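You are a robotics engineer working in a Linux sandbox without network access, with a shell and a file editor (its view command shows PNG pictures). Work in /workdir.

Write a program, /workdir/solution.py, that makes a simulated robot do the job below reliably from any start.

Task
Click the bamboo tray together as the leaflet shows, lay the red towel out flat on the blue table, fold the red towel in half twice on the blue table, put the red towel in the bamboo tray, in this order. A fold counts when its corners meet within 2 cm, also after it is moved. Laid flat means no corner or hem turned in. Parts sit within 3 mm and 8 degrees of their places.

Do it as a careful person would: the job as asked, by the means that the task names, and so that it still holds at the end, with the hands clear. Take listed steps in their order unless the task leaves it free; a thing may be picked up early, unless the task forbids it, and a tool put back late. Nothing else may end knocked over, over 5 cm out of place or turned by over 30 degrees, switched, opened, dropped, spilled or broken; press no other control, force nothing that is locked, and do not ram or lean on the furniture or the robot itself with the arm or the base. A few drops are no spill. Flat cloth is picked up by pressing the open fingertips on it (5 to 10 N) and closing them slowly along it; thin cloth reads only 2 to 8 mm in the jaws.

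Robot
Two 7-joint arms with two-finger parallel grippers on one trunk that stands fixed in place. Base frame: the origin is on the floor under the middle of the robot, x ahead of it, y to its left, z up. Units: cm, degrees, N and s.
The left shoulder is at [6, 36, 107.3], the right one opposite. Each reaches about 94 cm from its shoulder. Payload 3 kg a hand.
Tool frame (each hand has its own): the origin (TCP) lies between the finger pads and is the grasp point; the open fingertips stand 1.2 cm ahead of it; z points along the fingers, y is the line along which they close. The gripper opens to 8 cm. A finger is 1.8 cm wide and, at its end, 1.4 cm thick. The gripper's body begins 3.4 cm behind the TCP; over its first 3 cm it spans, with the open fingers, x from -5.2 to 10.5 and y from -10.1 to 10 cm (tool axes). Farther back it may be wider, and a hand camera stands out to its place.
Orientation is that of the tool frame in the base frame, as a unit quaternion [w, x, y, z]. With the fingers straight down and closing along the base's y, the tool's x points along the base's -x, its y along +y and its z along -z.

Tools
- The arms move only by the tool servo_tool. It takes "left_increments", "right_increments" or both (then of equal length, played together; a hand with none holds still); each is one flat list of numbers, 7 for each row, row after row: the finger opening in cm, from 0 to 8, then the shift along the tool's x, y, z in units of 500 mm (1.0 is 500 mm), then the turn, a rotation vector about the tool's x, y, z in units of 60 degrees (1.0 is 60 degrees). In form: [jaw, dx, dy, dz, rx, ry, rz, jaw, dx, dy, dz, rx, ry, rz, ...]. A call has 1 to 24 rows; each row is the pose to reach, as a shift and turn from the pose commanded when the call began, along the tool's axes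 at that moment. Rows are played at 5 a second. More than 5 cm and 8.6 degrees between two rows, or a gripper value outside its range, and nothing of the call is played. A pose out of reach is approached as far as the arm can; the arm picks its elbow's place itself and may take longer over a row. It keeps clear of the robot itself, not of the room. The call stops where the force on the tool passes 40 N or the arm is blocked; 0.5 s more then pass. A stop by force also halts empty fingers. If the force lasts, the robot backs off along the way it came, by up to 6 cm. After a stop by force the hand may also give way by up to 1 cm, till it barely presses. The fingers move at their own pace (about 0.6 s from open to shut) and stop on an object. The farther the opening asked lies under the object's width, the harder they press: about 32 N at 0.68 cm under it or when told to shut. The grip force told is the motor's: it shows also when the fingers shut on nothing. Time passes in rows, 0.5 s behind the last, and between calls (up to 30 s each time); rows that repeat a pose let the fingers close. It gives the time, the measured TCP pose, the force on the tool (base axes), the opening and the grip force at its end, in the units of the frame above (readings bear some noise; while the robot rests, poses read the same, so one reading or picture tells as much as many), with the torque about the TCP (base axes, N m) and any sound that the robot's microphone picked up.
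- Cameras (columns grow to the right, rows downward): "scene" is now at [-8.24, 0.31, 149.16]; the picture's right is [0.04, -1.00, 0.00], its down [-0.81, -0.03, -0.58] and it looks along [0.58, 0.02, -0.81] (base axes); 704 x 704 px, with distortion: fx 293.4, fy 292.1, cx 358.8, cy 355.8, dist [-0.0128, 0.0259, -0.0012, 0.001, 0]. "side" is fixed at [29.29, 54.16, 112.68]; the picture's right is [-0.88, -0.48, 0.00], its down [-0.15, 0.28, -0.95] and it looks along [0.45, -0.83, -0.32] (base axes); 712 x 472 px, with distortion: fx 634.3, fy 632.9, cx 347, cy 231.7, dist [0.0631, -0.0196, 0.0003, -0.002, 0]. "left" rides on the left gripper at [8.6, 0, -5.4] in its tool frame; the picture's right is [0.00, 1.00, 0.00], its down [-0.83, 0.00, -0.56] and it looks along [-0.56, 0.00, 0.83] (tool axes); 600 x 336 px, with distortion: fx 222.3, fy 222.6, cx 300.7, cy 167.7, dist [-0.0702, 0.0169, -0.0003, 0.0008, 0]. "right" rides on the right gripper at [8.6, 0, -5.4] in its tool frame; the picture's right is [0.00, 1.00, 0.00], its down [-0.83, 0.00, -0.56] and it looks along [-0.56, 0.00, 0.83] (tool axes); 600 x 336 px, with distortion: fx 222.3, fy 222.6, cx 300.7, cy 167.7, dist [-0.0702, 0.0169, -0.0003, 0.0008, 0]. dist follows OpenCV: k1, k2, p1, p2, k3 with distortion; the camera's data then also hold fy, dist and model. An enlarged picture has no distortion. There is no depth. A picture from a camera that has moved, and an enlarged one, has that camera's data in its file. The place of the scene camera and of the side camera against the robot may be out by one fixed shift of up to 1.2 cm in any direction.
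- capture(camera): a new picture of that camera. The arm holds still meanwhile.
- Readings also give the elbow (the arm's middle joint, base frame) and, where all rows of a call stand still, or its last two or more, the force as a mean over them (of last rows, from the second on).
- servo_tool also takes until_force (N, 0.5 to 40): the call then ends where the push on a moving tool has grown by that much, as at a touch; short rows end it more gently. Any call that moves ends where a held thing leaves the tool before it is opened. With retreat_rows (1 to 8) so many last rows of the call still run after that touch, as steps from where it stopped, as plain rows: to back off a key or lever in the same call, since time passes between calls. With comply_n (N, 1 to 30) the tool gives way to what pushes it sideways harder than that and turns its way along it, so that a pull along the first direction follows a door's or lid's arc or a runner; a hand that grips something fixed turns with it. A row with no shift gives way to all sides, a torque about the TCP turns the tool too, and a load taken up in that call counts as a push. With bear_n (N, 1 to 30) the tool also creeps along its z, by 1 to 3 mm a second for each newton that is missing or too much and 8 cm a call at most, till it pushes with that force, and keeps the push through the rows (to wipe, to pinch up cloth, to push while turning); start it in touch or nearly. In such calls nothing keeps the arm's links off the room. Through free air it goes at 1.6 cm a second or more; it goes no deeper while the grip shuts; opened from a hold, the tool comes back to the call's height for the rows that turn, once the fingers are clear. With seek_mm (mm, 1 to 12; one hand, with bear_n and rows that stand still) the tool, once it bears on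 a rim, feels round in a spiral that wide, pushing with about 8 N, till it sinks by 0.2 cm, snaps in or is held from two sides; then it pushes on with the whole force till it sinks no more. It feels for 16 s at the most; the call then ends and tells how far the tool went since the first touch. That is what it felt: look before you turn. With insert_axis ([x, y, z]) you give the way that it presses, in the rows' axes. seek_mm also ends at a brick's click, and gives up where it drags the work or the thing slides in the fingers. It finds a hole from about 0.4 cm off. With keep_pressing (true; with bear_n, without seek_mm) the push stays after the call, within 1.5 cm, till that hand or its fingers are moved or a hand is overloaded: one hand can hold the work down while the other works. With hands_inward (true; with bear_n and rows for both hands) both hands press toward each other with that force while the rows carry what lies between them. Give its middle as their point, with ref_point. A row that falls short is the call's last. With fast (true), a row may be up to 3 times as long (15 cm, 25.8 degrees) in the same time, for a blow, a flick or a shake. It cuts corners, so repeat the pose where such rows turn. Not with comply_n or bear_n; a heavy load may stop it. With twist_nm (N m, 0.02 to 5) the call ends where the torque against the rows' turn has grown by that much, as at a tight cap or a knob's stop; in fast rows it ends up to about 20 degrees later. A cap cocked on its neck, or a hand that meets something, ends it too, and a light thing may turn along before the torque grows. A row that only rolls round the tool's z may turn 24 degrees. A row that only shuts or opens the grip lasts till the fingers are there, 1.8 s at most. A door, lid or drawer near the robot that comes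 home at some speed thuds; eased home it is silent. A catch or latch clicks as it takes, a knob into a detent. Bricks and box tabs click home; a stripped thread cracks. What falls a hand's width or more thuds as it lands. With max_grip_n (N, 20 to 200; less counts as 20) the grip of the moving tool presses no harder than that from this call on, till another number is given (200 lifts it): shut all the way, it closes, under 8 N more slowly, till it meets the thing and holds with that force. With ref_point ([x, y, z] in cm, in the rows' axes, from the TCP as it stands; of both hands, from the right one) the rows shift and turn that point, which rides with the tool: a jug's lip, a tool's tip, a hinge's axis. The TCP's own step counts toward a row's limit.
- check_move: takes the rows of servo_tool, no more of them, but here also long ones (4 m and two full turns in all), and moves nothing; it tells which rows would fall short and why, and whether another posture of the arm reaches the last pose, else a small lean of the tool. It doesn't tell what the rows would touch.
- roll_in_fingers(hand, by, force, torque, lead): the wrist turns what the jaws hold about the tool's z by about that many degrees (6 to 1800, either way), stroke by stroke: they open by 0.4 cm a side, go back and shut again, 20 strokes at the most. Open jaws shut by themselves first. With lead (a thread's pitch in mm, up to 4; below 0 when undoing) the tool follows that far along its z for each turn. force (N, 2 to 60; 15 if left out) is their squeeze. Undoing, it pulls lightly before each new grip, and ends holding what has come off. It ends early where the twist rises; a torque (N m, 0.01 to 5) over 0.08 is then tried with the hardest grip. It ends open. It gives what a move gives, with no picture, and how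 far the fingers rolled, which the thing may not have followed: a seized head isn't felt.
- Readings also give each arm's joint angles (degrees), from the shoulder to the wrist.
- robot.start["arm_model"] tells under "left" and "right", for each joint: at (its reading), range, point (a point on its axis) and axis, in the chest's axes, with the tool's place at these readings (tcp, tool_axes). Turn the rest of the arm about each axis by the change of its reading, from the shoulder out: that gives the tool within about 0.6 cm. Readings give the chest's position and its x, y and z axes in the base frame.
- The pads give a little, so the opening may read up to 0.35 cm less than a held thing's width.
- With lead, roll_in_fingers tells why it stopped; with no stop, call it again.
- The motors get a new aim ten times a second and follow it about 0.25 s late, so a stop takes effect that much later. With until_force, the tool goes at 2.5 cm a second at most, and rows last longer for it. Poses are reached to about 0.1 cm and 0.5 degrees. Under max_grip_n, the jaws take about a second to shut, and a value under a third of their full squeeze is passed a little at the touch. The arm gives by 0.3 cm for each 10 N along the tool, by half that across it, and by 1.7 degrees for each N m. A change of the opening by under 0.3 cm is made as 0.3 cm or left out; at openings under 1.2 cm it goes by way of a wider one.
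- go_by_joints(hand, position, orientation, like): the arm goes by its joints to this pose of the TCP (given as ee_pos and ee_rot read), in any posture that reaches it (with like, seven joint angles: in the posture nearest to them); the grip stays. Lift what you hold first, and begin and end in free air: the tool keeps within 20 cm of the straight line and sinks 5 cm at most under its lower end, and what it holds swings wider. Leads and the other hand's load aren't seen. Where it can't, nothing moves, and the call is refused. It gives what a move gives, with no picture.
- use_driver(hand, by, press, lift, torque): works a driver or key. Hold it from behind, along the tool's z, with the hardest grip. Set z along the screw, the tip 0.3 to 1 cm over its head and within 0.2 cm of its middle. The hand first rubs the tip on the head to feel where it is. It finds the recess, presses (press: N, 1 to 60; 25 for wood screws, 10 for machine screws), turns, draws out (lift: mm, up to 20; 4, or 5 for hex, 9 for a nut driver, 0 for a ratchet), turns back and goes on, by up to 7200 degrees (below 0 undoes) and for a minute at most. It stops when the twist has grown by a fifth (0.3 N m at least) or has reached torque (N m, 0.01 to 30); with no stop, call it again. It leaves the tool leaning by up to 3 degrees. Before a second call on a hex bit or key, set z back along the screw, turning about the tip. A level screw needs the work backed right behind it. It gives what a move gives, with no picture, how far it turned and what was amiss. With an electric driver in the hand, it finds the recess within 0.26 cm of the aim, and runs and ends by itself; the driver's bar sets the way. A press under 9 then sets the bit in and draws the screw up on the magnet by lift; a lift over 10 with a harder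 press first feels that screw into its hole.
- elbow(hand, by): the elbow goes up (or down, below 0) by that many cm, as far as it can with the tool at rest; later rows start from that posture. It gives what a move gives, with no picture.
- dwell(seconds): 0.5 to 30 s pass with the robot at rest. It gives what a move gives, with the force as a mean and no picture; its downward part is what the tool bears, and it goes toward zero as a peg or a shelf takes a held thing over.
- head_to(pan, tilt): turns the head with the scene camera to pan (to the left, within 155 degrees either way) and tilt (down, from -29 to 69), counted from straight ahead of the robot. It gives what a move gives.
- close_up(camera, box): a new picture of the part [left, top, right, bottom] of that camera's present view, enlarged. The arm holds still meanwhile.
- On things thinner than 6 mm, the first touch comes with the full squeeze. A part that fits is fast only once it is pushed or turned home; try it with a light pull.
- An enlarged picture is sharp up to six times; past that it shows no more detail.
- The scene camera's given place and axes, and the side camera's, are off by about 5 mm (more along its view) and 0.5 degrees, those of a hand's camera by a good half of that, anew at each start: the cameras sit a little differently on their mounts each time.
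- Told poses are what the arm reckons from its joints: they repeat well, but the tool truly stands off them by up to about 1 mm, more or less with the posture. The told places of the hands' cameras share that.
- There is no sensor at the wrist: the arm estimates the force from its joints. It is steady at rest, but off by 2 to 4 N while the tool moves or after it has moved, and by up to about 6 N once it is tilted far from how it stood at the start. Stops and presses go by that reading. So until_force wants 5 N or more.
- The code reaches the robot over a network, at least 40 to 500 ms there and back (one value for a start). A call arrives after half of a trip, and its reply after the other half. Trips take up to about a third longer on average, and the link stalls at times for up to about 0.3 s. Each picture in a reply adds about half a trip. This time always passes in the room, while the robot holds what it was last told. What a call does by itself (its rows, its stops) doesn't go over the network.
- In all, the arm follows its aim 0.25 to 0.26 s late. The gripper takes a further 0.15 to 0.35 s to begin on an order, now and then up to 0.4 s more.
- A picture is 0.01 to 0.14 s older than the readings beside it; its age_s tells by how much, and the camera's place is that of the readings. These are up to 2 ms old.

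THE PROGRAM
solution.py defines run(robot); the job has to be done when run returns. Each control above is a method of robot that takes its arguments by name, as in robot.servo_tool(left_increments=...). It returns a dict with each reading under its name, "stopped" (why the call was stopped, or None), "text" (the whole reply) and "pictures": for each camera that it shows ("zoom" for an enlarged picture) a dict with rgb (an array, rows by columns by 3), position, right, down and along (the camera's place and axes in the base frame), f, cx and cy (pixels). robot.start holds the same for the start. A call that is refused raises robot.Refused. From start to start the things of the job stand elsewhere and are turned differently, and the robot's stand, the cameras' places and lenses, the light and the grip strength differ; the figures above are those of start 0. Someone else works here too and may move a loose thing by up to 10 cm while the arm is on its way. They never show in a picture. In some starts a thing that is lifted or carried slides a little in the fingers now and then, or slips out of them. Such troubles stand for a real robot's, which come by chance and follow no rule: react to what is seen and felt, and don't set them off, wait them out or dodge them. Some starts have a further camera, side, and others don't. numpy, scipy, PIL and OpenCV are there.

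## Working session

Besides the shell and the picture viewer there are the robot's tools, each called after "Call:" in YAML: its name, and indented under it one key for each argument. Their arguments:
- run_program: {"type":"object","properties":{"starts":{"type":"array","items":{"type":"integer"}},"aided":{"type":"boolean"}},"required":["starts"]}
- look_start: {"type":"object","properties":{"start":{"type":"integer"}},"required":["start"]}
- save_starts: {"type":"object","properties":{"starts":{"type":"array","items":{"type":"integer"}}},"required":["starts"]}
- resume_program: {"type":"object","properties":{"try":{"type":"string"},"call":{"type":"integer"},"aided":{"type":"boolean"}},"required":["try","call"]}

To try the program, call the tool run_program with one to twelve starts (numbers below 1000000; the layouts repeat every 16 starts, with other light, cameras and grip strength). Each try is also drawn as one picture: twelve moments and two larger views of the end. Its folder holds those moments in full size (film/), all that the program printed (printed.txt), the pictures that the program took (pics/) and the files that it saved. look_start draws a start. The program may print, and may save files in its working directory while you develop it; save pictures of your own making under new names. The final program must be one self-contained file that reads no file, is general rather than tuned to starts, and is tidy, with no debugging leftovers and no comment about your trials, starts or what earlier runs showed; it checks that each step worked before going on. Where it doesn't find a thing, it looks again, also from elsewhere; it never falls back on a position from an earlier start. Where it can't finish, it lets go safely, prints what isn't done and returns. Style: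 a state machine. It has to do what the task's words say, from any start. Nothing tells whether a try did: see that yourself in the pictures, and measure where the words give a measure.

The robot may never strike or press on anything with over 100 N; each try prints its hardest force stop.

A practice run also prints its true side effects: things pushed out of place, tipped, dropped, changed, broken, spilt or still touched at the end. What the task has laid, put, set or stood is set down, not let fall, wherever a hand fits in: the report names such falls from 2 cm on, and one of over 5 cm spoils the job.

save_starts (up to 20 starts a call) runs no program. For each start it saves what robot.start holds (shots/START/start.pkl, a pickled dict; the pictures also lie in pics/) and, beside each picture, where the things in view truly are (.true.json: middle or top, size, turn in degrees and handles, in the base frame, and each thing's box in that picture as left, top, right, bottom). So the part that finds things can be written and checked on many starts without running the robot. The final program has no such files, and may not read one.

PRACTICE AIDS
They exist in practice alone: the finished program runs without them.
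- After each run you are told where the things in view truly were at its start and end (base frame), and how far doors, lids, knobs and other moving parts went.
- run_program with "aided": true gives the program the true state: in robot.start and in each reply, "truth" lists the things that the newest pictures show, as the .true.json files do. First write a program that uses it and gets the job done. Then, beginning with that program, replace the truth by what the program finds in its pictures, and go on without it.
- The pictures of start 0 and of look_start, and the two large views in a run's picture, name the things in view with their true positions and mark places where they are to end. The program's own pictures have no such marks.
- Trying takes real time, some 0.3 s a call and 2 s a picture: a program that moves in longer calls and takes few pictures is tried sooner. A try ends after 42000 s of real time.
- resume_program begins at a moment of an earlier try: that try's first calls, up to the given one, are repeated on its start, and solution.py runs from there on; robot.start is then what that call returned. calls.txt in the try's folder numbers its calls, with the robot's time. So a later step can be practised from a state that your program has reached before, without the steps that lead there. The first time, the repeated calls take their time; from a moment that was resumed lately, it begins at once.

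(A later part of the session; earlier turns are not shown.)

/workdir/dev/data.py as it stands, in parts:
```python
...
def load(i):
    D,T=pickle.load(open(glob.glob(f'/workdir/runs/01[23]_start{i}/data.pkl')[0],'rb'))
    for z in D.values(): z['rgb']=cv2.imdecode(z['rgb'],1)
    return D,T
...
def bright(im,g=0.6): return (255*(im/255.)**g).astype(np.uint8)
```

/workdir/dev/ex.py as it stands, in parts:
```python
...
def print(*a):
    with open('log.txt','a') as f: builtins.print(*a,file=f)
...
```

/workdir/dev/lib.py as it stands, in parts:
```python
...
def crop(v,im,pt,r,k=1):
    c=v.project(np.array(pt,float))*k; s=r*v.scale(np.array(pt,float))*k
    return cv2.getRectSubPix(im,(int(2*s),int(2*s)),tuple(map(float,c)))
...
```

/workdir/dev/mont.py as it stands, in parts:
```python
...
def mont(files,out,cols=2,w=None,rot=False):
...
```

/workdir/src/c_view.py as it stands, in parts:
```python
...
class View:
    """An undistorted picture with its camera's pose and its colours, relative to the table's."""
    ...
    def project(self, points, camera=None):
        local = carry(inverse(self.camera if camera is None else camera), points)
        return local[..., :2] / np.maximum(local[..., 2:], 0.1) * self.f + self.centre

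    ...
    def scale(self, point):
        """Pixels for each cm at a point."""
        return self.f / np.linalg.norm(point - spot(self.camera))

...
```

View /workdir/dev/m.png

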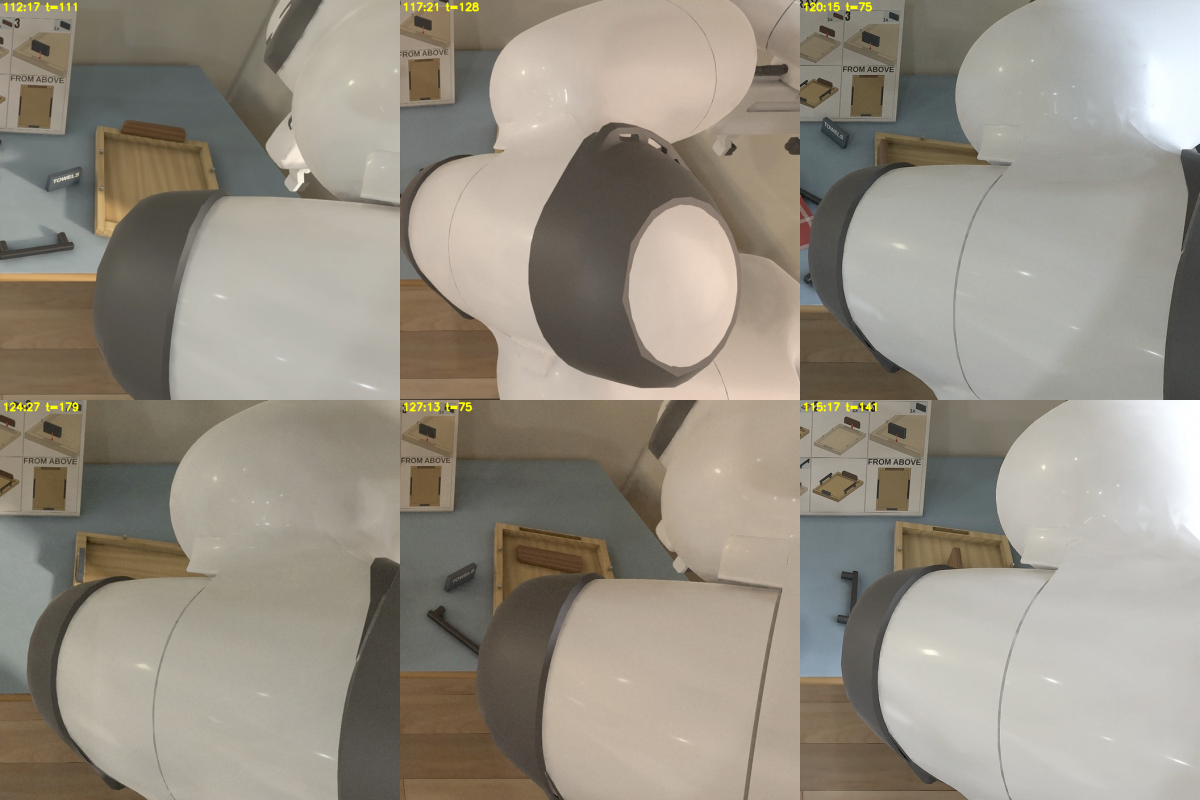

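```bash
cd /workdir/runs && ls 018_start112; head -c 600 018_start112/calls.txt; grep -h "joints" 018_start*/log.txt | cut -c1-230 | head -20; cat ../dev/kin.py | head -40
```

```text
calls.txt
film
film.png
held.pkl
log.txt
pics
printed.txt
solution.py
views.pkl
1 2.6 s servo_tool
2 4.2 s head_to
3 4.7 s capture
4 5.5 s close_up
5 9.5 s servo_tool
6 11.1 s dwell
7 11.6 s close_up
8 14.7 s servo_tool
9 16.3 s dwell
10 16.8 s close_up
11 20.5 s servo_tool
12 22.0 s dwell
13 22.5 s close_up
14 25.0 s servo_tool
15 26.5 s dwell
16 27.1 s close_up
17 31.9 s servo_tool
18 32.5 s close_up
19 34.0 s close_up
20 35.9 s close_up
21 45.5 s servo_tool
22 47.1 s dwell
23 47.6 s close_up
24 50.1 s servo_tool
25 52.4 s servo_tool
26 54.5 s servo_tool
27 57.5 s servo_tool
28 59.3 s servo_tool
29 61.1 s servo_tool
30 62.7 s dwell
31 63.2 s close_up
32 67.2 s servo_too 280.7      ! joints [] [] [('left', [34.94, 49.99, 107.95], [-1, -46, -22, 155, -17, 69, -11]), ('right', [34.96, -49.96, 108.04], [-27, -42, 1, 155, 1, 67, -26])]
 386.0      ! joints [] [] [('left', [34.91, 49.98, 107.97], [-4, -45, -20, 155, -15, 68, -13]), ('right', [35.06, -49.95, 107.98], [-26, -42, 0, 155, 0, 67, -26])]
import numpy as np,pickle
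from scipy.spatial.transform import Rotation as Rot
class Arm:
    def __init__(s,m,chest):
        s.at=np.radians(m['at']); s.lim=np.radians(m['range']); s.P=np.array(m['point'])+chest; s.A=np.array(m['axis']); s.A/=np.linalg.norm(s.A,axis=1)[:,None]
        s.tcp=np.array(m['tcp'])+chest; s.R=np.array(m['tool_axes']).T
    def fk(s,q):
        R=np.eye(3);t=np.zeros(3);P=[];A=[]
        for i in range(7):
            P.append(R@s.P[i]+t);A.append(R@s.A[i])
            Ri=Rot.from_rotvec(s.A[i]*(q[i]-s.at[i])).as_matrix()
            t=R@(s.P[i]-Ri@s.P[i])+t;R=R@Ri
        return R@s.tcp+t,R@s.R,np.array(P),np.array(A)
    def ik(s,p,R,q,it=60,center=0.0):
        q=q.copy()
        for k in range(it):
            pc,Rc,P,A=s.fk(q)
            e=np.r_[(p-pc)/30,Rot.from_matrix(R@Rc.T).as_rotvec()]
            if np.abs(e).max()<1e-3 and (center==0 or k>it//2): return q,True
            J=np.vstack([np.cross(A,pc-P).T/30,A.T])
            Ji=J.T@np.linalg.inv(J@J.T+1e-3*np.eye(6))
            dq=Ji@e
            if center:
                u=(q-s.lim.mean(1))/(np.ptp(s.lim,axis=1)/2); dq+=(np.eye(7)-Ji@J)@(-center*u**5)
            dq*=min(1,0.4/np.abs(dq).max())
            q=np.clip(q+dq,s.lim[:,0],s.lim[:,1])
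        return q,np.abs(e).max()<3e-3
    def margin(s,q): return np.degrees(np.minimum(q-s.lim[:,0],s.lim[:,1]-q).min())
def arms(i=0):
    st=pickle.load(open(f'/workdir/shots/{i}/start.pkl','rb'))
    return {h:Arm(st['arm_model'][h],np.array(st['chest position'])) for h in('left','right')}
```

```bash
cd /workdir/runs && for s in 116 115 126 123; do echo "--- $s"; grep -vE "tray in view|seen|effort|== (find|draw_tray)" 018_start$s/log.txt | sed -n '5,200p' | cut -c1-175 | grep -B9 -A1 TROUBLE | grep -v "not where" | head -36; done
```

```text
--- 116
  27.8 scene [-0.6  -0.13  0.3   0.4  -0.03 -0.12] [0.87 0.85] [35.45  0.09 74.  ]
  27.8 == pick 0
  27.8   grasp [1.35 0.71] [67.11 -2.79 78.7 ] [0. 0. 0.] 68.26
  44.2   close 9 1.57 [0.03 0.05 0.12] err [ 0.04 -0.05  0.  ] yaw -0.1 tilt 0/0.0
  44.2   grasp [1.26 0.76] [67.06 -2.77 78.7 ] [0. 0. 0.] 68.35
  51.4   gripped 1.17 26.30 [ 1.7 -1.   1.8]
  53.1 == align 0
  55.2      ! {'fast': True} ['heard: thud', 'stopped in row 5 (right hand): the held thing left the tool; the commanded pose is now the measured one'] [('right', array([13.03
  55.2 TROUBLE a hand was stopped on its way: stopped in row 5 (right hand): the held thing left the tool; the commanded pose is now the measured one
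  55.2 == recover 0
--
  57.8   grasp [0.03 1.25] [ 66.37 -15.3   75.35] [0. 0. 0.] 65.40
  73.4   close 12 1.07 [ 0.9  0.  -0. ] err [ 0.26 -1.4  -0.13] yaw -1.1 tilt 90/90.0
  73.4   grasp [1.13 0.65] [ 64.96 -14.81  75.35] [0. 0. 0.] 52.17
  80.8   gripped 5.21 25.80 [0.  1.3 2.4]
  82.7 == stand_up 0
  95.1   left holds 1.40 [-3.2  5.6  3. ] [ 0.4 -1.  -2.8]
 102.9   right holds 1.20 [-3.1  4.3  0.3] [0.9 2.2 2.5]
 106.9 == align 0
 113.8      ! {'fast': True} ['heard: thud', 'stopped in row 4 (right hand): the held thing left the tool; the commanded pose is now the measured one'] [('right', array([3.9 ,
 113.8 TROUBLE a hand was stopped on its way: stopped in row 4 (right hand): the held thing left the tool; the commanded pose is now the measured one
 113.8 == recover 0
--- 115
  24.8 scene [-0.21  0.8  -0.36 -0.24  0.05 -0.19] [0.88 0.93] [40.4  -4.84 74.  ]
  24.8   slide [ 64.44 -40.53  74.  ] [ 62.44 -40.53  74.  ] 0.01
  49.0 == pick 0
  49.0   grasp [0.58 2.96] [78.54 -9.92 78.7 ] [  7.88 -13.93   0.  ] 99.72
  54.5   close 11 1.50 [ 0.15  0.1  -0.12] err [0.11 0.07 0.  ] yaw 0.4 tilt 0/0.0
  54.5   grasp [0.57 1.89] [78.38 -9.84 78.7 ] [ 3.92 -6.97  0.  ] 99.50
  60.8   gripped 1.14 34.60 [ 1.2 -0.1  2.7]
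  62.2      ! {} ['stopped in row 4 (right hand): the held thing left the tool; the commanded pose is now the measured one'] [] 
  62.2 TROUBLE the board has slipped out of the fingers
  62.2 == recover 0
--
  98.6   left holds 1.20 [0.  0.4 1.4] [ 0.7 -0.4  1.3]
 105.9   right holds 1.14 [-0.1  1.5  2.5] [-0.2  0.2  2.1]
 109.6 == align 0
 117.4   held 16 0.87 [ 0.08  0.07 -0.08  0.15] before err [-0.16  0.03  0.14] yaw 0.1 tilt 1/0.4 after err [-0.07 -0.04  0.21] yaw 0.1 tilt 1/0.5
 117.4   low 0.89 [-0.05  0.19 -0.11] err [ 0.07 -0.22 -0.07] yaw 0.1 tilt 0/0.0
 117.4 == insert 0
 124.7   slid [ 0.    0.02 -0.02 -0.08 -0.35  0.22] [ 0.4  2.1 -0.5]
 128.1   swung [ 0.11  0.02 -0.37 -0.11  0.03  0.03] [-0.3  0.5  0.2]
 129.8   home [ 0.2   0.05 -0.66  0.07  0.17  0.03] [-2.6  0.9 11.4]
 129.8 TROUBLE the board has not gone down into its slot
 129.8 == recover 0
 141.3 == recover 0
 141.3 == recover 0
--- 126
 107.0   grasp [0.04 1.82] [ 72.54 -15.35  77.7 ] [0. 0. 0.] 74.21
 113.8   gripped 1.15 26.90 [ 0.  -1.2  0.1]
 115.3 == align 1
 123.2   held 19 0.78 [-0.04 -0.    0.15  0.07] before err [0.01 0.06 0.26] yaw 0.2 tilt 0/0.2 after err [0.06 0.05 0.11] yaw 0.2 tilt 0/0.2
 123.2   low 0.93 [0.09 0.01 0.01] err [-0.07 -0.01 -0.07] yaw 0.1 tilt 0/0.0
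 123.2 == insert 1
 130.3   slid [-0.03  0.02  0.01  0.25  0.26  0.26] [ 0.6 -2.   0.1]
 132.9   swung [ 0.23  0.02 -1.33 -0.04 -0.73 -0.21] [-0.5 -1.4 -0.4]
 134.6   home [ 0.35 -0.   -1.28 -0.04 -0.73 -0.32] [-5.2 -1.4  9.9]
 134.6 TROUBLE the block has not gone down into its slot
 134.6 == recover 1
--
 159.0   grasp [0.04 4.2 ] [ 65.09 -41.81  78.3 ] [0. 0. 0.] 89.31
 165.5   gripped 1.15 26.70 [ 0.5 -2.1  0.7]
 167.0 == align 1
 175.0   held 25 0.76 [-0.1   0.05  0.1   0.07] before err [ 0.08 -0.01  0.05] yaw -0.3 tilt 1/0.2 after err [ 0.18  0.03 -0.05] yaw -0.3 tilt 1/0.3
 175.0   low 0.96 [-0.   -0.02 -0.14] err [-0.04  0.07 -0.07] yaw 0.6 tilt 0/0.0
 175.0 == insert 1
 182.1   slid [ 0.04  0.08 -0.08  0.25 -0.09 -0.09] [-1.7 -3.  -0.1]
 185.3   swung [ 0.23 -0.1  -1.11 -0.34  0.08  0.14] [ 1.3 -2.2 -0.2]
 187.0   home [ 0.37 -0.06 -1.36 -0.14 -0.39  0.25] [ 0.8 -2.3 12. ]
 187.0 TROUBLE the block has not gone down into its slot
 187.0 == recover 1
--
 211.2   grasp [0.05 4.17] [ 65.   -41.99  78.3 ] [0. 0. 0.] 90.40
 217.7   gripped 1.15 27.00 [ 0.7 -1.3 -0.3]
 219.3 == align 1
 227.2   held 31 0.81 [-0.12  0.03  0.11  0.06] before err [ 0.1  -0.03  0.05] yaw 0.0 tilt 0/0.1 after err [ 0.22  0.   -0.06] yaw 0.0 tilt 0/0.1
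 227.2   low 0.95 [ 0.05 -0.07 -0.08] err [-0.05  0.07 -0.07] yaw -0.0 tilt 0/0.0
 227.2 == insert 1
 234.3   slid [-0.04  0.07 -0.08 -0.01  0.03  0.18] [ 0.  -1.8 -0.1]
 237.4   swung [ 0.25 -0.08 -1.14  0.33 -0.19  0.03] [ 1.2 -2.   0.7]
 239.1   home [ 0.41 -0.03 -1.37  0.09 -0.41  0.15] [-0.2 -3.3 12.4]
 239.1 TROUBLE the block has not gone down into its slot
 239.1 == recover 1
--
--- 123
 108.3   grasp [1.46 1.51] [ 83.26 -11.82  78.01] [ -8.06 -18.3    0.  ] -41.15
 114.8   gripped 1.12 44.00 [0.  2.1 1.4]
 116.4 == align 1
 123.8   held 21 0.84 [-0.03  0.02 -0.02  0.07] before err [-0.08 -0.01  0.07] yaw 0.1 tilt 0/0.0 after err [-0.11 -0.04  0.1 ] yaw 0.1 tilt 0/0.0
 123.8   low 0.91 [-0.02 -0.    0.03] err [ 0.02 -0.22 -0.07] yaw -0.2 tilt 0/0.0
 123.8 == insert 1
 130.7   slid [-0.06  0.04 -0.01 -0.06 -0.27 -0.06] [3.4 0.4 0. ]
 133.6   swung [-0.24  0.02 -1.01 -0.09 -0.22 -0.23] [ 0.3  1.6 -2.2]
 135.2   home [-0.24  0.03 -0.91 -0.01 -0.33  0.22] [-4.6  1.   7.9]
 135.2 TROUBLE the block has not gone down into its slot
 135.2 == recover 1
```

```bash
cd /workdir/runs && for d in 018_start*; do grep -E "held|low|slid |swung|home|eased|sought|pressed|forced|seated|heard|== insert" $d/log.txt | sed -E 's/^ *[0-9.]+ +//; s/before err.*after/after/; s/tilt [0-9/.]+//' | awk -v d=${d#018_start} '/^held/{printf "\n%s ", d; sub(/.*after err/,"H"); printf "%s ", $0; next} /^low/{sub(/.*err/,"T"); printf "%s ", $0; next} /^slid/{next} /^== /{printf "#%s ", $3; next} /^swung|^home|^eased|^sought|^forced/{s=$0; gsub(/[\[\]]/," ",s); n=split(s,a," "); printf "%s %s/%s ", substr(a[1],1,2), a[4], a[10]; next} /^pressed/{s=$0; gsub(/[\[\]]/," ",s); n=split(s,a," "); printf "p%s %s ", a[2],a[5]; next} /^seated/{sub(/seated [0-9]+ err/,"S"); sub(/err.*/,""); printf "%s", $0;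 next} /heard/{if ($0~/snap/) printf "SNAP "; else printf "(snd) "}' ; done | sed -E 's/ +/ /g'
```

```text
112 H [0.13 0.17 0.02] yaw -0.2 T [-0.1 0.01 -0.07] yaw -0.3 #0 sw 0.04/1.5 ho -0.05/11.8 S [ 0.21 0.12 -0. ] yaw -0.3 
113 H [ 0.1 -0.08 -0.1 ] yaw -0.3 T [-0.16 -0.03 -0.07] yaw 0.5 #0 sw 0.02/-0.7 ho 0.11/10. S [ 0.22 -0.24 -0. ] yaw -0.5 
113 H [ 0.15 -0.15 0.01] yaw -0.3 T [-0.17 0.03 -0.07] yaw -0.4 #1 sw 0.04/0.4 ho 0.02/10.8 S [ 0.36 -0.23 -0. ] yaw -0.4 
113 H [-0.26 -0.03 -0.15] yaw -0.6 T [-0.15 0.04 -0.07] yaw 0.1 #2 ea -0.51/-0.1 SNAP p12 0.23 S [-0.25 0.01 0.05] yaw 0.1 
113 H [-0.1 -0.04 -0.2 ] yaw -0.1 T [ 0.01 0.02 -0.07] yaw -0.0 #3 ea -0.59/-0.3 p12 0.19 SNAP p22 0.31 S [-0.06 -0.02 0.05] yaw -0.0 
115 H [-0.07 -0.04 0.21] yaw 0.1 T [ 0.07 -0.22 -0.07] yaw 0.1 #0 sw -0.37/0.2 ho -0.66/11.4 (snd) (snd) 
117 H [ 0.17 -0.15 0.01] yaw 0.1 T [-0.09 0.02 -0.07] yaw -0.1 #0 sw 0.02/-0.8 ho -0.06/12.7 S [ 0.32 -0.14 -0. ] yaw -0.1 
117 H [ 0.13 -0.13 0.01] yaw 0.3 T [-0.07 -0.05 -0.07] yaw 0.2 #1 sw 0.04/-0.2 ho 0.04/12.2 S [ 0.32 -0.08 -0. ] yaw 0.2 
120 H [0.18 0.08 0.04] yaw 0.3 T [-0.02 0.26 -0.07] yaw -0.7 #0 sw 0.02/-0.7 ho -0.02/12.3 S [ 0.34 0.05 -0. ] yaw 0.3 
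121 H [0.03 0.05 0.06] yaw -0.4 T [-0.02 0.16 -0.07] yaw -0.4 #0 sw 0.05/-0.5 ho -0.06/10.3 S [ 0.11 0.12 -0. ] yaw -0.4 
121 H [-0.17 0.03 0.05] yaw -0.4 T [-0.01 -0.06 -0.07] yaw -0.7 #1 sw 0.07/1.2 ho -0.01/10.8 S [-0.35 -0.01 -0. ] yaw -0.7 
121 H [ 0.24 0.05 -0.2 ] yaw 0.1 T [ 0.04 0.05 -0.07] yaw -0.3 #2 ea -0.61/-1.2 p12 0.14 SNAP p22 0.25 S [0.09 0.05 0.05] yaw -0.3 
121 H [-0.16 -0.08 -0.12] yaw 0.6 T [-0.07 0.02 -0.07] yaw -0.2 #3 ea -0.85/0.9 so 0.12/1.7 p12 0.14 SNAP p22 0.22 S [ 0.11 -0.02 0.05] yaw -0.2 
123 H [ 0.09 0.05 -0.01] yaw 0.5 T [-0.03 -0.13 -0.07] yaw -0.7 #0 sw -0.05/0.6 ho -0.01/11.8 S [ 0.13 0.04 -0. ] yaw 0.3 
123 H [-0.11 -0.04 0.1 ] yaw 0.1 T [ 0.02 -0.22 -0.07] yaw -0.2 #1 sw -1.01/-2.2 ho -0.91/7.9 
123 H [ 0.3 0.05 -0.11] yaw 0.3 T [ 0.07 -0.16 -0.07] yaw -0.7 #1 sw 0./0.3 ho 0.13/14.8 S [ 0.5 0.09 -0. ] yaw 0.3 
123 H [-0.15 -0.14 -0.12] yaw -0.2 T [-0.04 -0.08 -0.07] yaw -0.4 #2 ea -0.73/0.7 so 0.13/8.9 p12 0.14 SNAP p22 0.24 S [-0.02 -0.37 0.05] yaw -0.4 
123 H [-0.17 -0.1 -0.24] yaw -0.2 T [ 0.02 -0.07 -0.07] yaw -0.2 #3 ea -0.78/3.2 so 0.18/0.7 p12 0.21 SNAP p22 0.32 S [-0.03 -0.08 0.05] yaw -0.2 
124 H [-0.11 0.03 -0.01] yaw -0.0 T [ 0.02 0.04 -0.07] yaw -0.3 #0 sw 0.04/-1. ho 0.04/11.8 S [-0.19 0.13 -0. ] yaw -0.3 
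124 H [-0.04 -0.03 0.17] yaw -0.2 T [ 0. -0.03 -0.07] yaw -0.3 #1 sw 0.09/-2. ho -0.09/10.1 S [-0.17 0.02 -0. ] yaw -0.3 
124 H [-0.1 0.04 -0.29] yaw 0.3 T [-0.02 -0.05 -0.07] yaw 0.2 #2 ea -0.63/-0.8 p12 0.23 SNAP p22 0.33 S [-0.11 -0.02 0.05] yaw 0.2 
125 H [0.09 0.09 0.08] yaw -0.0 T [ 0.05 0.18 -0.07] yaw -0.3 #0 sw -0.07/0.2 ho -0.12/12.8 S [ 0.27 0.07 -0. ] yaw -0.3 
125 H [0.1 0. 0.02] yaw -0.0 T [ 0.07 -0.12 -0.07] yaw -0.8 #1 sw -0.04/0.1 ho -0.03/10.1 S [ 0.01 0.07 -0. ] yaw 0.2 
125 H [-0.11 -0.09 -0.18] yaw 0.1 T [ 0.1 0.03 -0.07] yaw 0.2 #2 ea -0.58/0.7 p12 0.12 p22 0.14 SNAP p30 0.24 S [ 0.06 -0.25 0.05] yaw -0.8 
125 H [-0.08 -0.09 -0.2 ] yaw -0.1 T [-0.07 0.07 -0.07] yaw -0.8 #3 ea -0.68/1.2 so 0.16/6.5 p12 0.17 SNAP p22 0.29 S [-0.34 -0.35 0.05] yaw 0.2 
126 H [ 0.03 -0.03 0.1 ] yaw 0.0 T [-0.05 -0.15 -0.07] yaw -0.0 #0 sw -0.06/0.9 ho 0.19/8.6 S [-0.16 0.03 -0. ] yaw -0.0 
126 H [0.06 0.05 0.11] yaw 0.2 T [-0.07 -0.01 -0.07] yaw 0.1 #1 sw -1.33/-0.4 ho -1.28/9.9 
126 H [ 0.18 0.03 -0.05] yaw -0.3 T [-0.04 0.07 -0.07] yaw 0.6 #1 sw -1.11/-0.2 ho -1.36/12. 
126 H [ 0.22 0. -0.06] yaw 0.0 T [-0.05 0.07 -0.07] yaw -0.0 #1 sw -1.14/0.7 ho -1.37/12.4 
126 H [ 0.2 0.02 -0.07] yaw -0.5 T [-0.04 0.09 -0.07] yaw 0.3 #1 sw 0.03/1.1 ho 0.12/10.3 S [ 0.41 0.02 -0. ] yaw 0.3 
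126 H [-0.17 0.05 -0.22] yaw -0.1 T [-0.13 0.03 -0.07] yaw 0.8 #2 ea -0.63/1.4 SNAP p12 0.36 S [-0.11 0.12 0.05] yaw -0.2 
126 H [-0.21 -0.01 -0.25] yaw 0.2 T [-0.01 -0.02 -0.07] yaw 0.2 #3 ea -0.6/1.2 p12 0.18 SNAP p22 0.27 S [-0.1 -0.12 0.05] yaw 0.2 
```

```bash
cd /workdir/dev && cat ex.py ex2.py e5.py | cut -c1-220
```

```text
LR=('left','right')
Z=np.array([0,0,1.])
def unit(v): v=np.array(v,float); return v/np.linalg.norm(v)
def rot(axis,deg): return Rot.from_rotvec(unit(axis)*np.radians(deg)).as_matrix()
def tool(close,cam,lean=0):
    """fingers down, closing along close, camera side nearest cam; lean>0: hand leans to the camera side"""
    y=unit([close[0],close[1],0]); z=-Z; x=np.cross(y,z)
    if x[:2]@np.array(cam[:2])<0: x,y=-x,-y
    return np.array([x,y,z]).T@ry(-lean)
def shift(b,hands,d,**kw):
    return b.go({h:(b.pose(h)[0]+np.array(d[h] if isinstance(d,dict) else d,float),b.pose(h)[1]) for h in hands},**kw)
def park(b): b.go({'left':([35,50,110],DOWN),'right':([35,-50,110],DOWN)})
def towel(b,c,half,tag):
    pic=b.cams['scene']; pos=pic['position'];A=np.array([pic['right'],pic['down'],pic['along']])
    q=A@(np.array(c,float)-pos); u=pic['cx']+pic['f']*q[0]/q[2]; v=pic['cy']+pic['f']*q[1]/q[2]; r=pic['f']*half/q[2]
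    r=b.r.close_up(camera='scene',box=[int(u-r),int(v-r),int(u+r),int(v+r)])
    for t in r['truth']:
        if t['name']=='red towel':
            C=np.array(t['own_corners']); print(tag,t['own_corners'],t['top_z'],t['lies_open']); return C
    print(tag,'not seen')
def pinch(b,spots,w,force,steps=(0.55,0.0),z=75.9):
    """spots: hand -> (xy,R); xy is where the tips meet the cloth"""
    P={}
    for h,(xy,R) in spots.items():
        tip=np.array([*xy[:2],z-1.2]); low=tip-R[:,2]*1.2
        low[2]+=0.7*abs(R[2,0]); P[h]=low
    b.go({h:(P[h]+8*Z,R) for h,(xy,R) in spots.items()},jaw={h:w for h in spots})
    b.go({h:(P[h],R) for h,(xy,R) in spots.items()})
    t=b.last['t']
    b.rows({h:[(w,*b.pose(h))]*3+[(w*s,*b.pose(h)) for s in steps] for h in spots},bear_n=force)
    print('pinch',round(b.last['t']-t,1),[(h,b.last[h+'_ee_pos'],b.last[h+'_gripper_width'],b.last[h+'_finger_force']) for h in spots])
def widths(b,hs,tag): print(tag,[(h,b.last[h+'_gripper_width'],b.last[h+'_finger_force'],b.last[h+'_wrist_force']) for h in hs],b.last['stopped'],[l for l in b.last['text'].split('\n') if 'short' in l or 'itself' in l])
def lay(b,hs,end,d,L,tilt,zend,ratio=1.3,drag=0,speed=2.5,Rs=None):
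    """end: hand -> xy where the grip ends; d: direction of travel"""
    d=unit([d[0],d[1],0]); R0=Rs or {h:b.pose(h)[1] for h in hs}; ax=np.cross(Z,d)
    Rt={h:rot(ax,tilt)@R0[h] for h in hs}
    top=74+L+2.5; trav=ratio*(top-zend)
    b.go({h:(np.array([*end[h][:2],top])-d*(trav+drag),Rt[h]) for h in hs},step=3); widths(b,hs,'at start')
    b.go({h:(np.array([*end[h][:2],zend])-d*drag,Rt[h]) for h in hs},step=speed)
    if drag: b.go({h:(np.array([*end[h][:2],zend]),Rt[h]) for h in hs},step=2)
    widths(b,hs,'laid')
def release(b,hs,d,style):
    d=unit([d[0],d[1],0])
    if style=='up':
        shift(b,hs,[0,0,0],jaw={h:2.5 for h in hs})
        shift(b,hs,d*3+Z*5,step=2)
    elif style=='wipe':
        shift(b,hs,[0,0,0],jaw={h:1.6 for h in hs})
        shift(b,hs,d*4+Z*0.5,step=1.5)
    elif style=='back':
        shift(b,hs,[0,0,0],jaw={h:2.0 for h in hs})
        shift(b,hs,{h:-b.pose(h)[1][:,2]*4+d*2 for h in hs},step=1.5)
    shift(b,hs,Z*15)
import builtins
def print(*a):
    with open('log.txt','a') as f: builtins.print(*a,file=f)
def pinch2(b,spots,w,force,step=0.3,z=76.0,keep=None,**kw):
    """spots: hand -> (xy,R). keep: hand -> unit vector along which the tool moves by half of the closing"""
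    P={}
    for h,(xy,R) in spots.items():
        tip=np.array([*xy[:2],z-1.2]); low=tip-R[:,2]*1.2
        low[2]+=0.7*abs(R[2,0])+w/2*abs(R[2,1]); P[h]=low
    b.go({h:(P[h]+6*Z,R) for h,(xy,R) in spots.items()},jaw={h:w for h in spots})
    b.go({h:(P[h],R) for h,(xy,R) in spots.items()})
    t=b.last['t']
    b.rows({h:[(w,*b.pose(h))]*3 for h in spots},bear_n=force)
    z0=[b.pose(h)[0][2] for h in spots]
    ws=list(np.arange(w-step,1.25,-step))+[0]
    plan={}
    for h in spots:
        p,R=b.pose(h); k=keep[h] if keep else np.zeros(3)
        plan[h]=[(float(v),p+k*(w-v)/2-Z*(w-v)/2*abs(R[2,1]),R) for v in ws]
    b.rows(plan,bear_n=force,**kw)
    print('  pinch',round(b.last['t']-t,1),z0,[(h,b.last[h+'_ee_pos'][2],b.last[h+'_gripper_width'],b.last[h+'_finger_force']) for h in spots])
def fold1(b,endy=7):
    C=towel(b,[63,25,74],33,'flat')
    near=(C[0]+C[3])/2; far=(C[1]+C[2])/2; u=unit(far-near); n=np.cross(Z,u)
    Rl=tool(n,-u,8); Rr=tool(n,-u,15)
    b.go({'left':(far+Z*25-u*8,Rl)}); b.go({'right':([40,0,100],Rr)})
    pinch(b,{'left':(far-u*2.5,Rl),'right':(near+u*2.5,Rr)},4.5,8)
    shift(b,LR,Z*26,step=3)
    sep=b.pose('left')[0]-b.pose('right')[0]
    lay(b,LR,{'right':[47,endy],'left':np.array([47,endy])+sep[:2]},[0,-1],25,12,75.9,ratio=1.15,drag=2,speed=3)
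    release(b,LR,[0,-1],'wipe')
    b.go({'right':([40,-25,105],DOWN)}); b.go({'left':([45,48,105],DOWN)})
    C=towel(b,[63,20,74],24,'fold1'); print('GAP1',(C[0]-C[3]).round(1),(C[1]-C[2]).round(1))
    return C
def path(b,plan,step=4.5,turn=8.0,jaw=None,**kw):
    """plan: hand -> list of (p,R)"""
    if jaw: b.jaw.update(jaw)
    seq={h:[] for h in plan}; cur={h:b.pose(h) for h in plan}
    for k in range(len(next(iter(plan.values())))):
        n=1
        for h in plan:
            p,R=plan[h][k]; n=max(n,int(np.ceil(np.linalg.norm(np.array(p)-cur[h][0])/step)),int(np.ceil(np.degrees(Rot.from_matrix(cur[h][1].T@R).magnitude())/turn)))
        for h in plan:
            p,R=plan[h][k]; p=np.array(p,float); p0,R0=cur[h]; rv=Rot.from_matrix(R0.T@R).as_rotvec()
            seq[h]+=[(b.jaw[h],p0+(p-p0)*u,R0@Rot.from_rotvec(rv*u).as_matrix()) for u in np.arange(1,n+1)/n]; cur[h]=(p,R)
    N=len(seq[h])
    for k in range(0,N,24):
        b.rows({h:seq[h][k:k+24] for h in plan},**kw); note(b)
        if b.last['stopped']: break
def note(b):
    l=[l for l in b.last['text'].split('\n') if 'short' in l or 'itself' in l or 'body' in l]
    if l or b.last['stopped']: print('   !!',b.last['t'],b.last['stopped'],l)
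def joints(b,tag): print(tag,'t',b.last['t'],[(b.last[h+'_ee_pos'],np.round(b.last[h+'_joint angles']).astype(int).tolist(),b.last[h+'_gripper_width']) for h in LR])
SG={'left':1,'right':-1}
def Rs(h,th): return ry(-th)@tool([1,0],[0,SG[h]])
def tip(h,x,y,z,th,w=0):
    f=np.array([np.sin(np.radians(th)),0,-np.cos(np.radians(th))]); c=np.array([-f[2],0,f[0]])
    return np.array([x,y,z])+c*w/2-1.2*f,Rs(h,th)
def scoop(b,x0,xe,ys,th,low=71.6):
    w=min(7.9,3.4/np.sin(np.radians(th)))
    path(b,{h:[(np.array([x0+2,ys[h],95]),Rs(h,0)),tip(h,xe[h]-1.2,ys[h],84,th,w)] for h in LR},jaw={h:w for h in LR}); joints(b,'hover')
    path(b,{h:[tip(h,xe[h]-1.2,ys[h],low,th,w),tip(h,x0-0.9,ys[h],low,th,w),tip(h,x0-0.35,ys[h],74.7,th,w)] for h in LR},step=2); joints(b,'scooped')
    b.zoom('left',[x0,ys['left'],75],7)
    ws=list(np.arange(w-0.8,1.25,-0.8))+[0,0,0]
    b.rows({h:[(float(v),*tip(h,x0-0.35,ys[h],74.7,th,u)) for v,u in zip(ws,[w]+ws)] for h in LR}); note(b); widths(b,LR,'clamped')
    b.zoom('left',[x0,ys['left'],75],7); b.zoom('right',[x0,ys['right'],75],7)
def gaps(C): return [round(float(np.linalg.norm(C[i]-C[j])),1) for i in range(4) for j in range(i)]
def fold1e(b,x0,yc,o):
    C=towel(b,[66,14,74],34,'flat')
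    near=(C[0]+C[3])/2; far=(C[1]+C[2])/2; u=unit((far-near)*[1,1,0]); n=np.cross(Z,u)
    ll=18 if far[0]>80 else 8
    Rl=tool(n,-u,ll); Rr=tool(n,-u,15)
    b.go({'left':(far+Z*25-u*8,Rl)}); b.go({'right':([40,0,100],Rr)})
    pinch(b,{'left':(far-u*2.5,Rl),'right':(near+u*2.5,Rr)},4.5,8)
    sep=np.linalg.norm((b.pose('left')[0]+b.pose('left')[1][:,2]*1.2-b.pose('right')[0]-b.pose('right')[1][:,2]*1.2)[:2])
    shift(b,LR,Z*26,step=3)
    R={'left':tool([0,1],[-1,0],ll),'right':tool([0,1],[-1,0],15)}
    e=np.array([x0-o+2.5,yc-12.5])
    lay(b,LR,{'right':e-1.2*R['right'][:2,2],'left':e+[sep,0]-1.2*R['left'][:2,2]},[0,-1],25,8,75.9,ratio=1.15,drag=2,speed=3,Rs=R)
    release(b,LR,[0,-1],'wipe')
    b.go({'right':([40,-30,105],DOWN)}); b.go({'left':([45,42,105],DOWN)})
    C=towel(b,[x0+15,yc,74],24,'fold1'); print('GAP1',(C[0]-C[3]).round(1),(C[1]-C[2]).round(1))
    return C
V={8:(40,2.8),24:(30,2.8),40:(40,2.0),56:(30,2.0),72:(50,2.8),88:(40,2.4),0:(40,2.8),16:(30,2.8),32:(40,2.0),48:(30,2.0),64:(50,2.8),80:(40,2.4)}
def run(robot):
    b=Bot(robot); i=start_id(robot); th,o=V[i]; print('start',i,V[i]); b.begin()
    x0=[t for t in robot.start['truth'] if t['name']=='blue table'][0]['top'][0]-35; yc=1+(x0-31.5)*.73
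    C=fold1e(b,x0,yc,o)
    yl=(C[0,1]+C[3,1])/2; ys={'left':yl-2.2,'right':yl-24.6+2.2}
    xe=min(C[0,0],C[3,0],x0-o); grip=x0-0.35-(C[0,0]+C[3,0])/2; Lf=35.4-grip
    scoop(b,x0,{h:xe for h in LR},ys,th)
    P=lambda *q:{h:[tip(h,x,ys[h],z,t) for x,z,t in q] for h in LR}
    path(b,P((x0-1,80,th),(x0-1,74+Lf-8,0)),step=3); joints(b,'up'); towel(b,[x0,yc,88],24,'up')
    path(b,P((x0-5,74+Lf-5,0)),step=2); towel(b,[x0,yc,88],24,'off')
    path(b,P((x0+4,74+Lf-6,0),(x0+16,74+15,0),(x0-o+Lf-1.6,80,0)),step=2.5); joints(b,'out'); C=towel(b,[x0+12,yc,76],24,'out')
    xl=(C[1,0]+C[2,0])/2; dy=(C[1,1]+C[2,1]-C[0,1]-C[3,1])/2; print('E2 overhang',x0-xl,'dy',dy,'grip',grip)
    for h in LR: ys[h]+=dy
    path(b,P((xl+18,74+14.5,th/2),(xl+grip+3,78.5,th),(xl+grip,75.7,th)),step=2.5); joints(b,'back'); widths(b,LR,'back')
    b.zoom('left',[x0,ys['left'],75],7)
    shift(b,LR,[0,0,0],jaw={h:1.3 for h in LR})
    shift(b,LR,{h:-b.pose(h)[1][:,2]*4+[-1,0,0] for h in LR},step=1.5)
    shift(b,LR,Z*8)
    C=towel(b,[x0+8,yc,75],18,'fold2'); print('GAP2',gaps(C))
    b.zoom('left',[x0,ys['left'],75],9); b.zoom('right',[x0,ys['right'],75],9)
    yl=C[:,1].mean(); ys={'left':yl-2.2,'right':yl-24.6+2.6}; xe=C[:,0].min()
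    scoop(b,x0,{h:xe for h in LR},ys,th)
    path(b,P((x0-1,80,th),(x0,94,20),(x0+24,94,20)),step=3); towel(b,[x0+22,yc,85],20,'carried')
    path(b,P((x0+23,90,20),(x0+6,76.2,10),(x0+5,75.4,10)),step=2.5); widths(b,LR,'laid')
    shift(b,LR,[0,0,0],jaw={h:1.6 for h in LR})
    shift(b,LR,[-2,0,0.2],step=1); shift(b,LR,[-1,0,4],step=2); shift(b,LR,Z*10)
    path(b,{h:[([40,35*SG[h],105],Rs(h,0))] for h in LR})
    C=towel(b,[x0+12,yc,75],18,'end'); print('GAP3',gaps(C))
```

```bash
cd /workdir/dev && cat ed.py data.py mont.py | head -60; cat > t20.py <<'E'
from lib import *
ims=[]
for s in (203,212,215):
    try:
        D=load(s); print(s,D.keys())
    except Exception as e: print(s,e)
E
python3 t20.py
```

```text
def sub(f,a,b):
    f='/workdir/src/'+f; s=open(f).read(); assert s.count(a)==1,(f,s.count(a),a); open(f,'w').write(s.replace(a,b))
def between(f,a,b,new):
    f='/workdir/src/'+f; s=open(f).read(); i=s.index(a); j=s.index(b,i+1) if b else len(s); open(f,'w').write(s[:i]+new+s[j:])
import pickle,glob,cv2,numpy as np
def load(i):
    D,T=pickle.load(open(glob.glob(f'/workdir/runs/01[23]_start{i}/data.pkl')[0],'rb'))
    for z in D.values(): z['rgb']=cv2.imdecode(z['rgb'],1)
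    return D,T
IDS=list(range(200,224))
def bgr(z): return np.ascontiguousarray(z['rgb'][...,::-1])
def bright(im,g=0.6): return (255*(im/255.)**g).astype(np.uint8)
import sys,cv2,numpy as np
def mont(files,out,cols=2,w=None,rot=False):
    ims=[]
    for f in files:
        im=cv2.imread(f) if isinstance(f,str) else f
        if rot: im=im[::-1,::-1].copy()
        if w: im=cv2.resize(im,(w,int(im.shape[0]*w/im.shape[1])),interpolation=cv2.INTER_AREA if w<im.shape[1] else cv2.INTER_CUBIC)
        if isinstance(f,str): cv2.putText(im,f.split('/')[-1][:-4],(4,14),0,.45,(0,255,255),1)
        ims.append(im)
    W=max(i.shape[1] for i in ims); rows=[]
    for k in range(0,len(ims),cols):
        r=ims[k:k+cols]; H=max(i.shape[0] for i in r)
        row=np.zeros((H,W*cols,3),np.uint8)
        for j,i in enumerate(r): row[:i.shape[0],j*W:j*W+i.shape[1]]=i
        rows.append(row)
    cv2.imwrite(out,np.vstack(rows))
if __name__=='__main__':
    a=sys.argv[1:]; cols=2;w=None;rot=False
    while a[0][0]=='-':
        if a[0]=='-c': cols=int(a[1]);a=a[2:]
        elif a[0]=='-w': w=int(a[1]);a=a[2:]
        elif a[0]=='-r': rot=True;a=a[1:]
    mont(a,'/workdir/dev/m.png',cols,w,rot)
203 'tuple' object has no attribute 'keys'
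212 'tuple' object has no attribute 'keys'
215 'tuple' object has no attribute 'keys'
```

```bash
cd /workdir/dev && cat > t20.py <<'E'
from lib import *
ims=[]
for s in (203,212,215):
    D,T=load(s); print(s,list(D.keys()))
    for k in ('towel','ltowel'):
        if k not in D: continue
        v=View(D[k],np.zeros(6)); t=[t for t in (T if isinstance(T,list) else T[k]) if t['name']=='red towel'][0]
        C=np.array(t['own_corners']); im=bright(v.rgb[...,::-1].astype(np.uint8),.7).copy()
        for i,p in enumerate(v.project(C)): cv2.circle(im,tuple(p.astype(int)),4,(0,255,0),1); cv2.putText(im,str(i),tuple(p.astype(int)+5),0,.5,(0,255,0),1)
        ims.append(crop(v,im,C.mean(0),17)); print(k,v.scale(C.mean(0)),C.tolist())
mont(ims[:4],'m.png',2,560)
E
python3 t20.py
```

```text
203 ['wide', 'parts', 'towel', 'tray0', 'tray1', 'zone', 'hover0', 'hover1', 'hover2', 'hover3', 'ltowel']
towel 6.522048528519625 [[54.7, 30.1, 76.2], [56.1, 10.4, 74.1], [75.0, 12.7, 74.5], [75.1, 26.8, 74.1]]
ltowel 5.060938706108436 [[54.7, 30.1, 76.2], [56.1, 10.4, 74.1], [75.0, 12.7, 74.5], [75.1, 26.8, 74.1]]
212 ['wide', 'parts', 'towel', 'tray0', 'tray1', 'zone', 'hover0', 'hover1', 'hover2', 'hover3', 'ltowel']
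towel 6.726173383213126 [[49.7, 30.1, 76.2], [51.1, 10.4, 74.1], [70.0, 12.7, 74.5], [70.1, 26.8, 74.1]]
ltowel 5.288869593111762 [[49.7, 30.1, 76.2], [51.1, 10.4, 74.1], [70.0, 12.7, 74.5], [70.1, 26.8, 74.1]]
215 ['wide', 'parts', 'towel', 'tray0', 'tray1', 'zone', 'hover0', 'hover1', 'hover2', 'hover3', 'ltowel']
towel 6.791539836163324 [[49.6, 25.2, 76.2], [51.1, 5.4, 74.1], [70.0, 7.7, 74.5], [70.1, 21.8, 74.1]]
ltowel 5.262549072254679 [[49.6, 25.2, 76.2], [51.1, 5.4, 74.1], [70.0, 7.7, 74.5], [70.1, 21.8, 74.1]]
```

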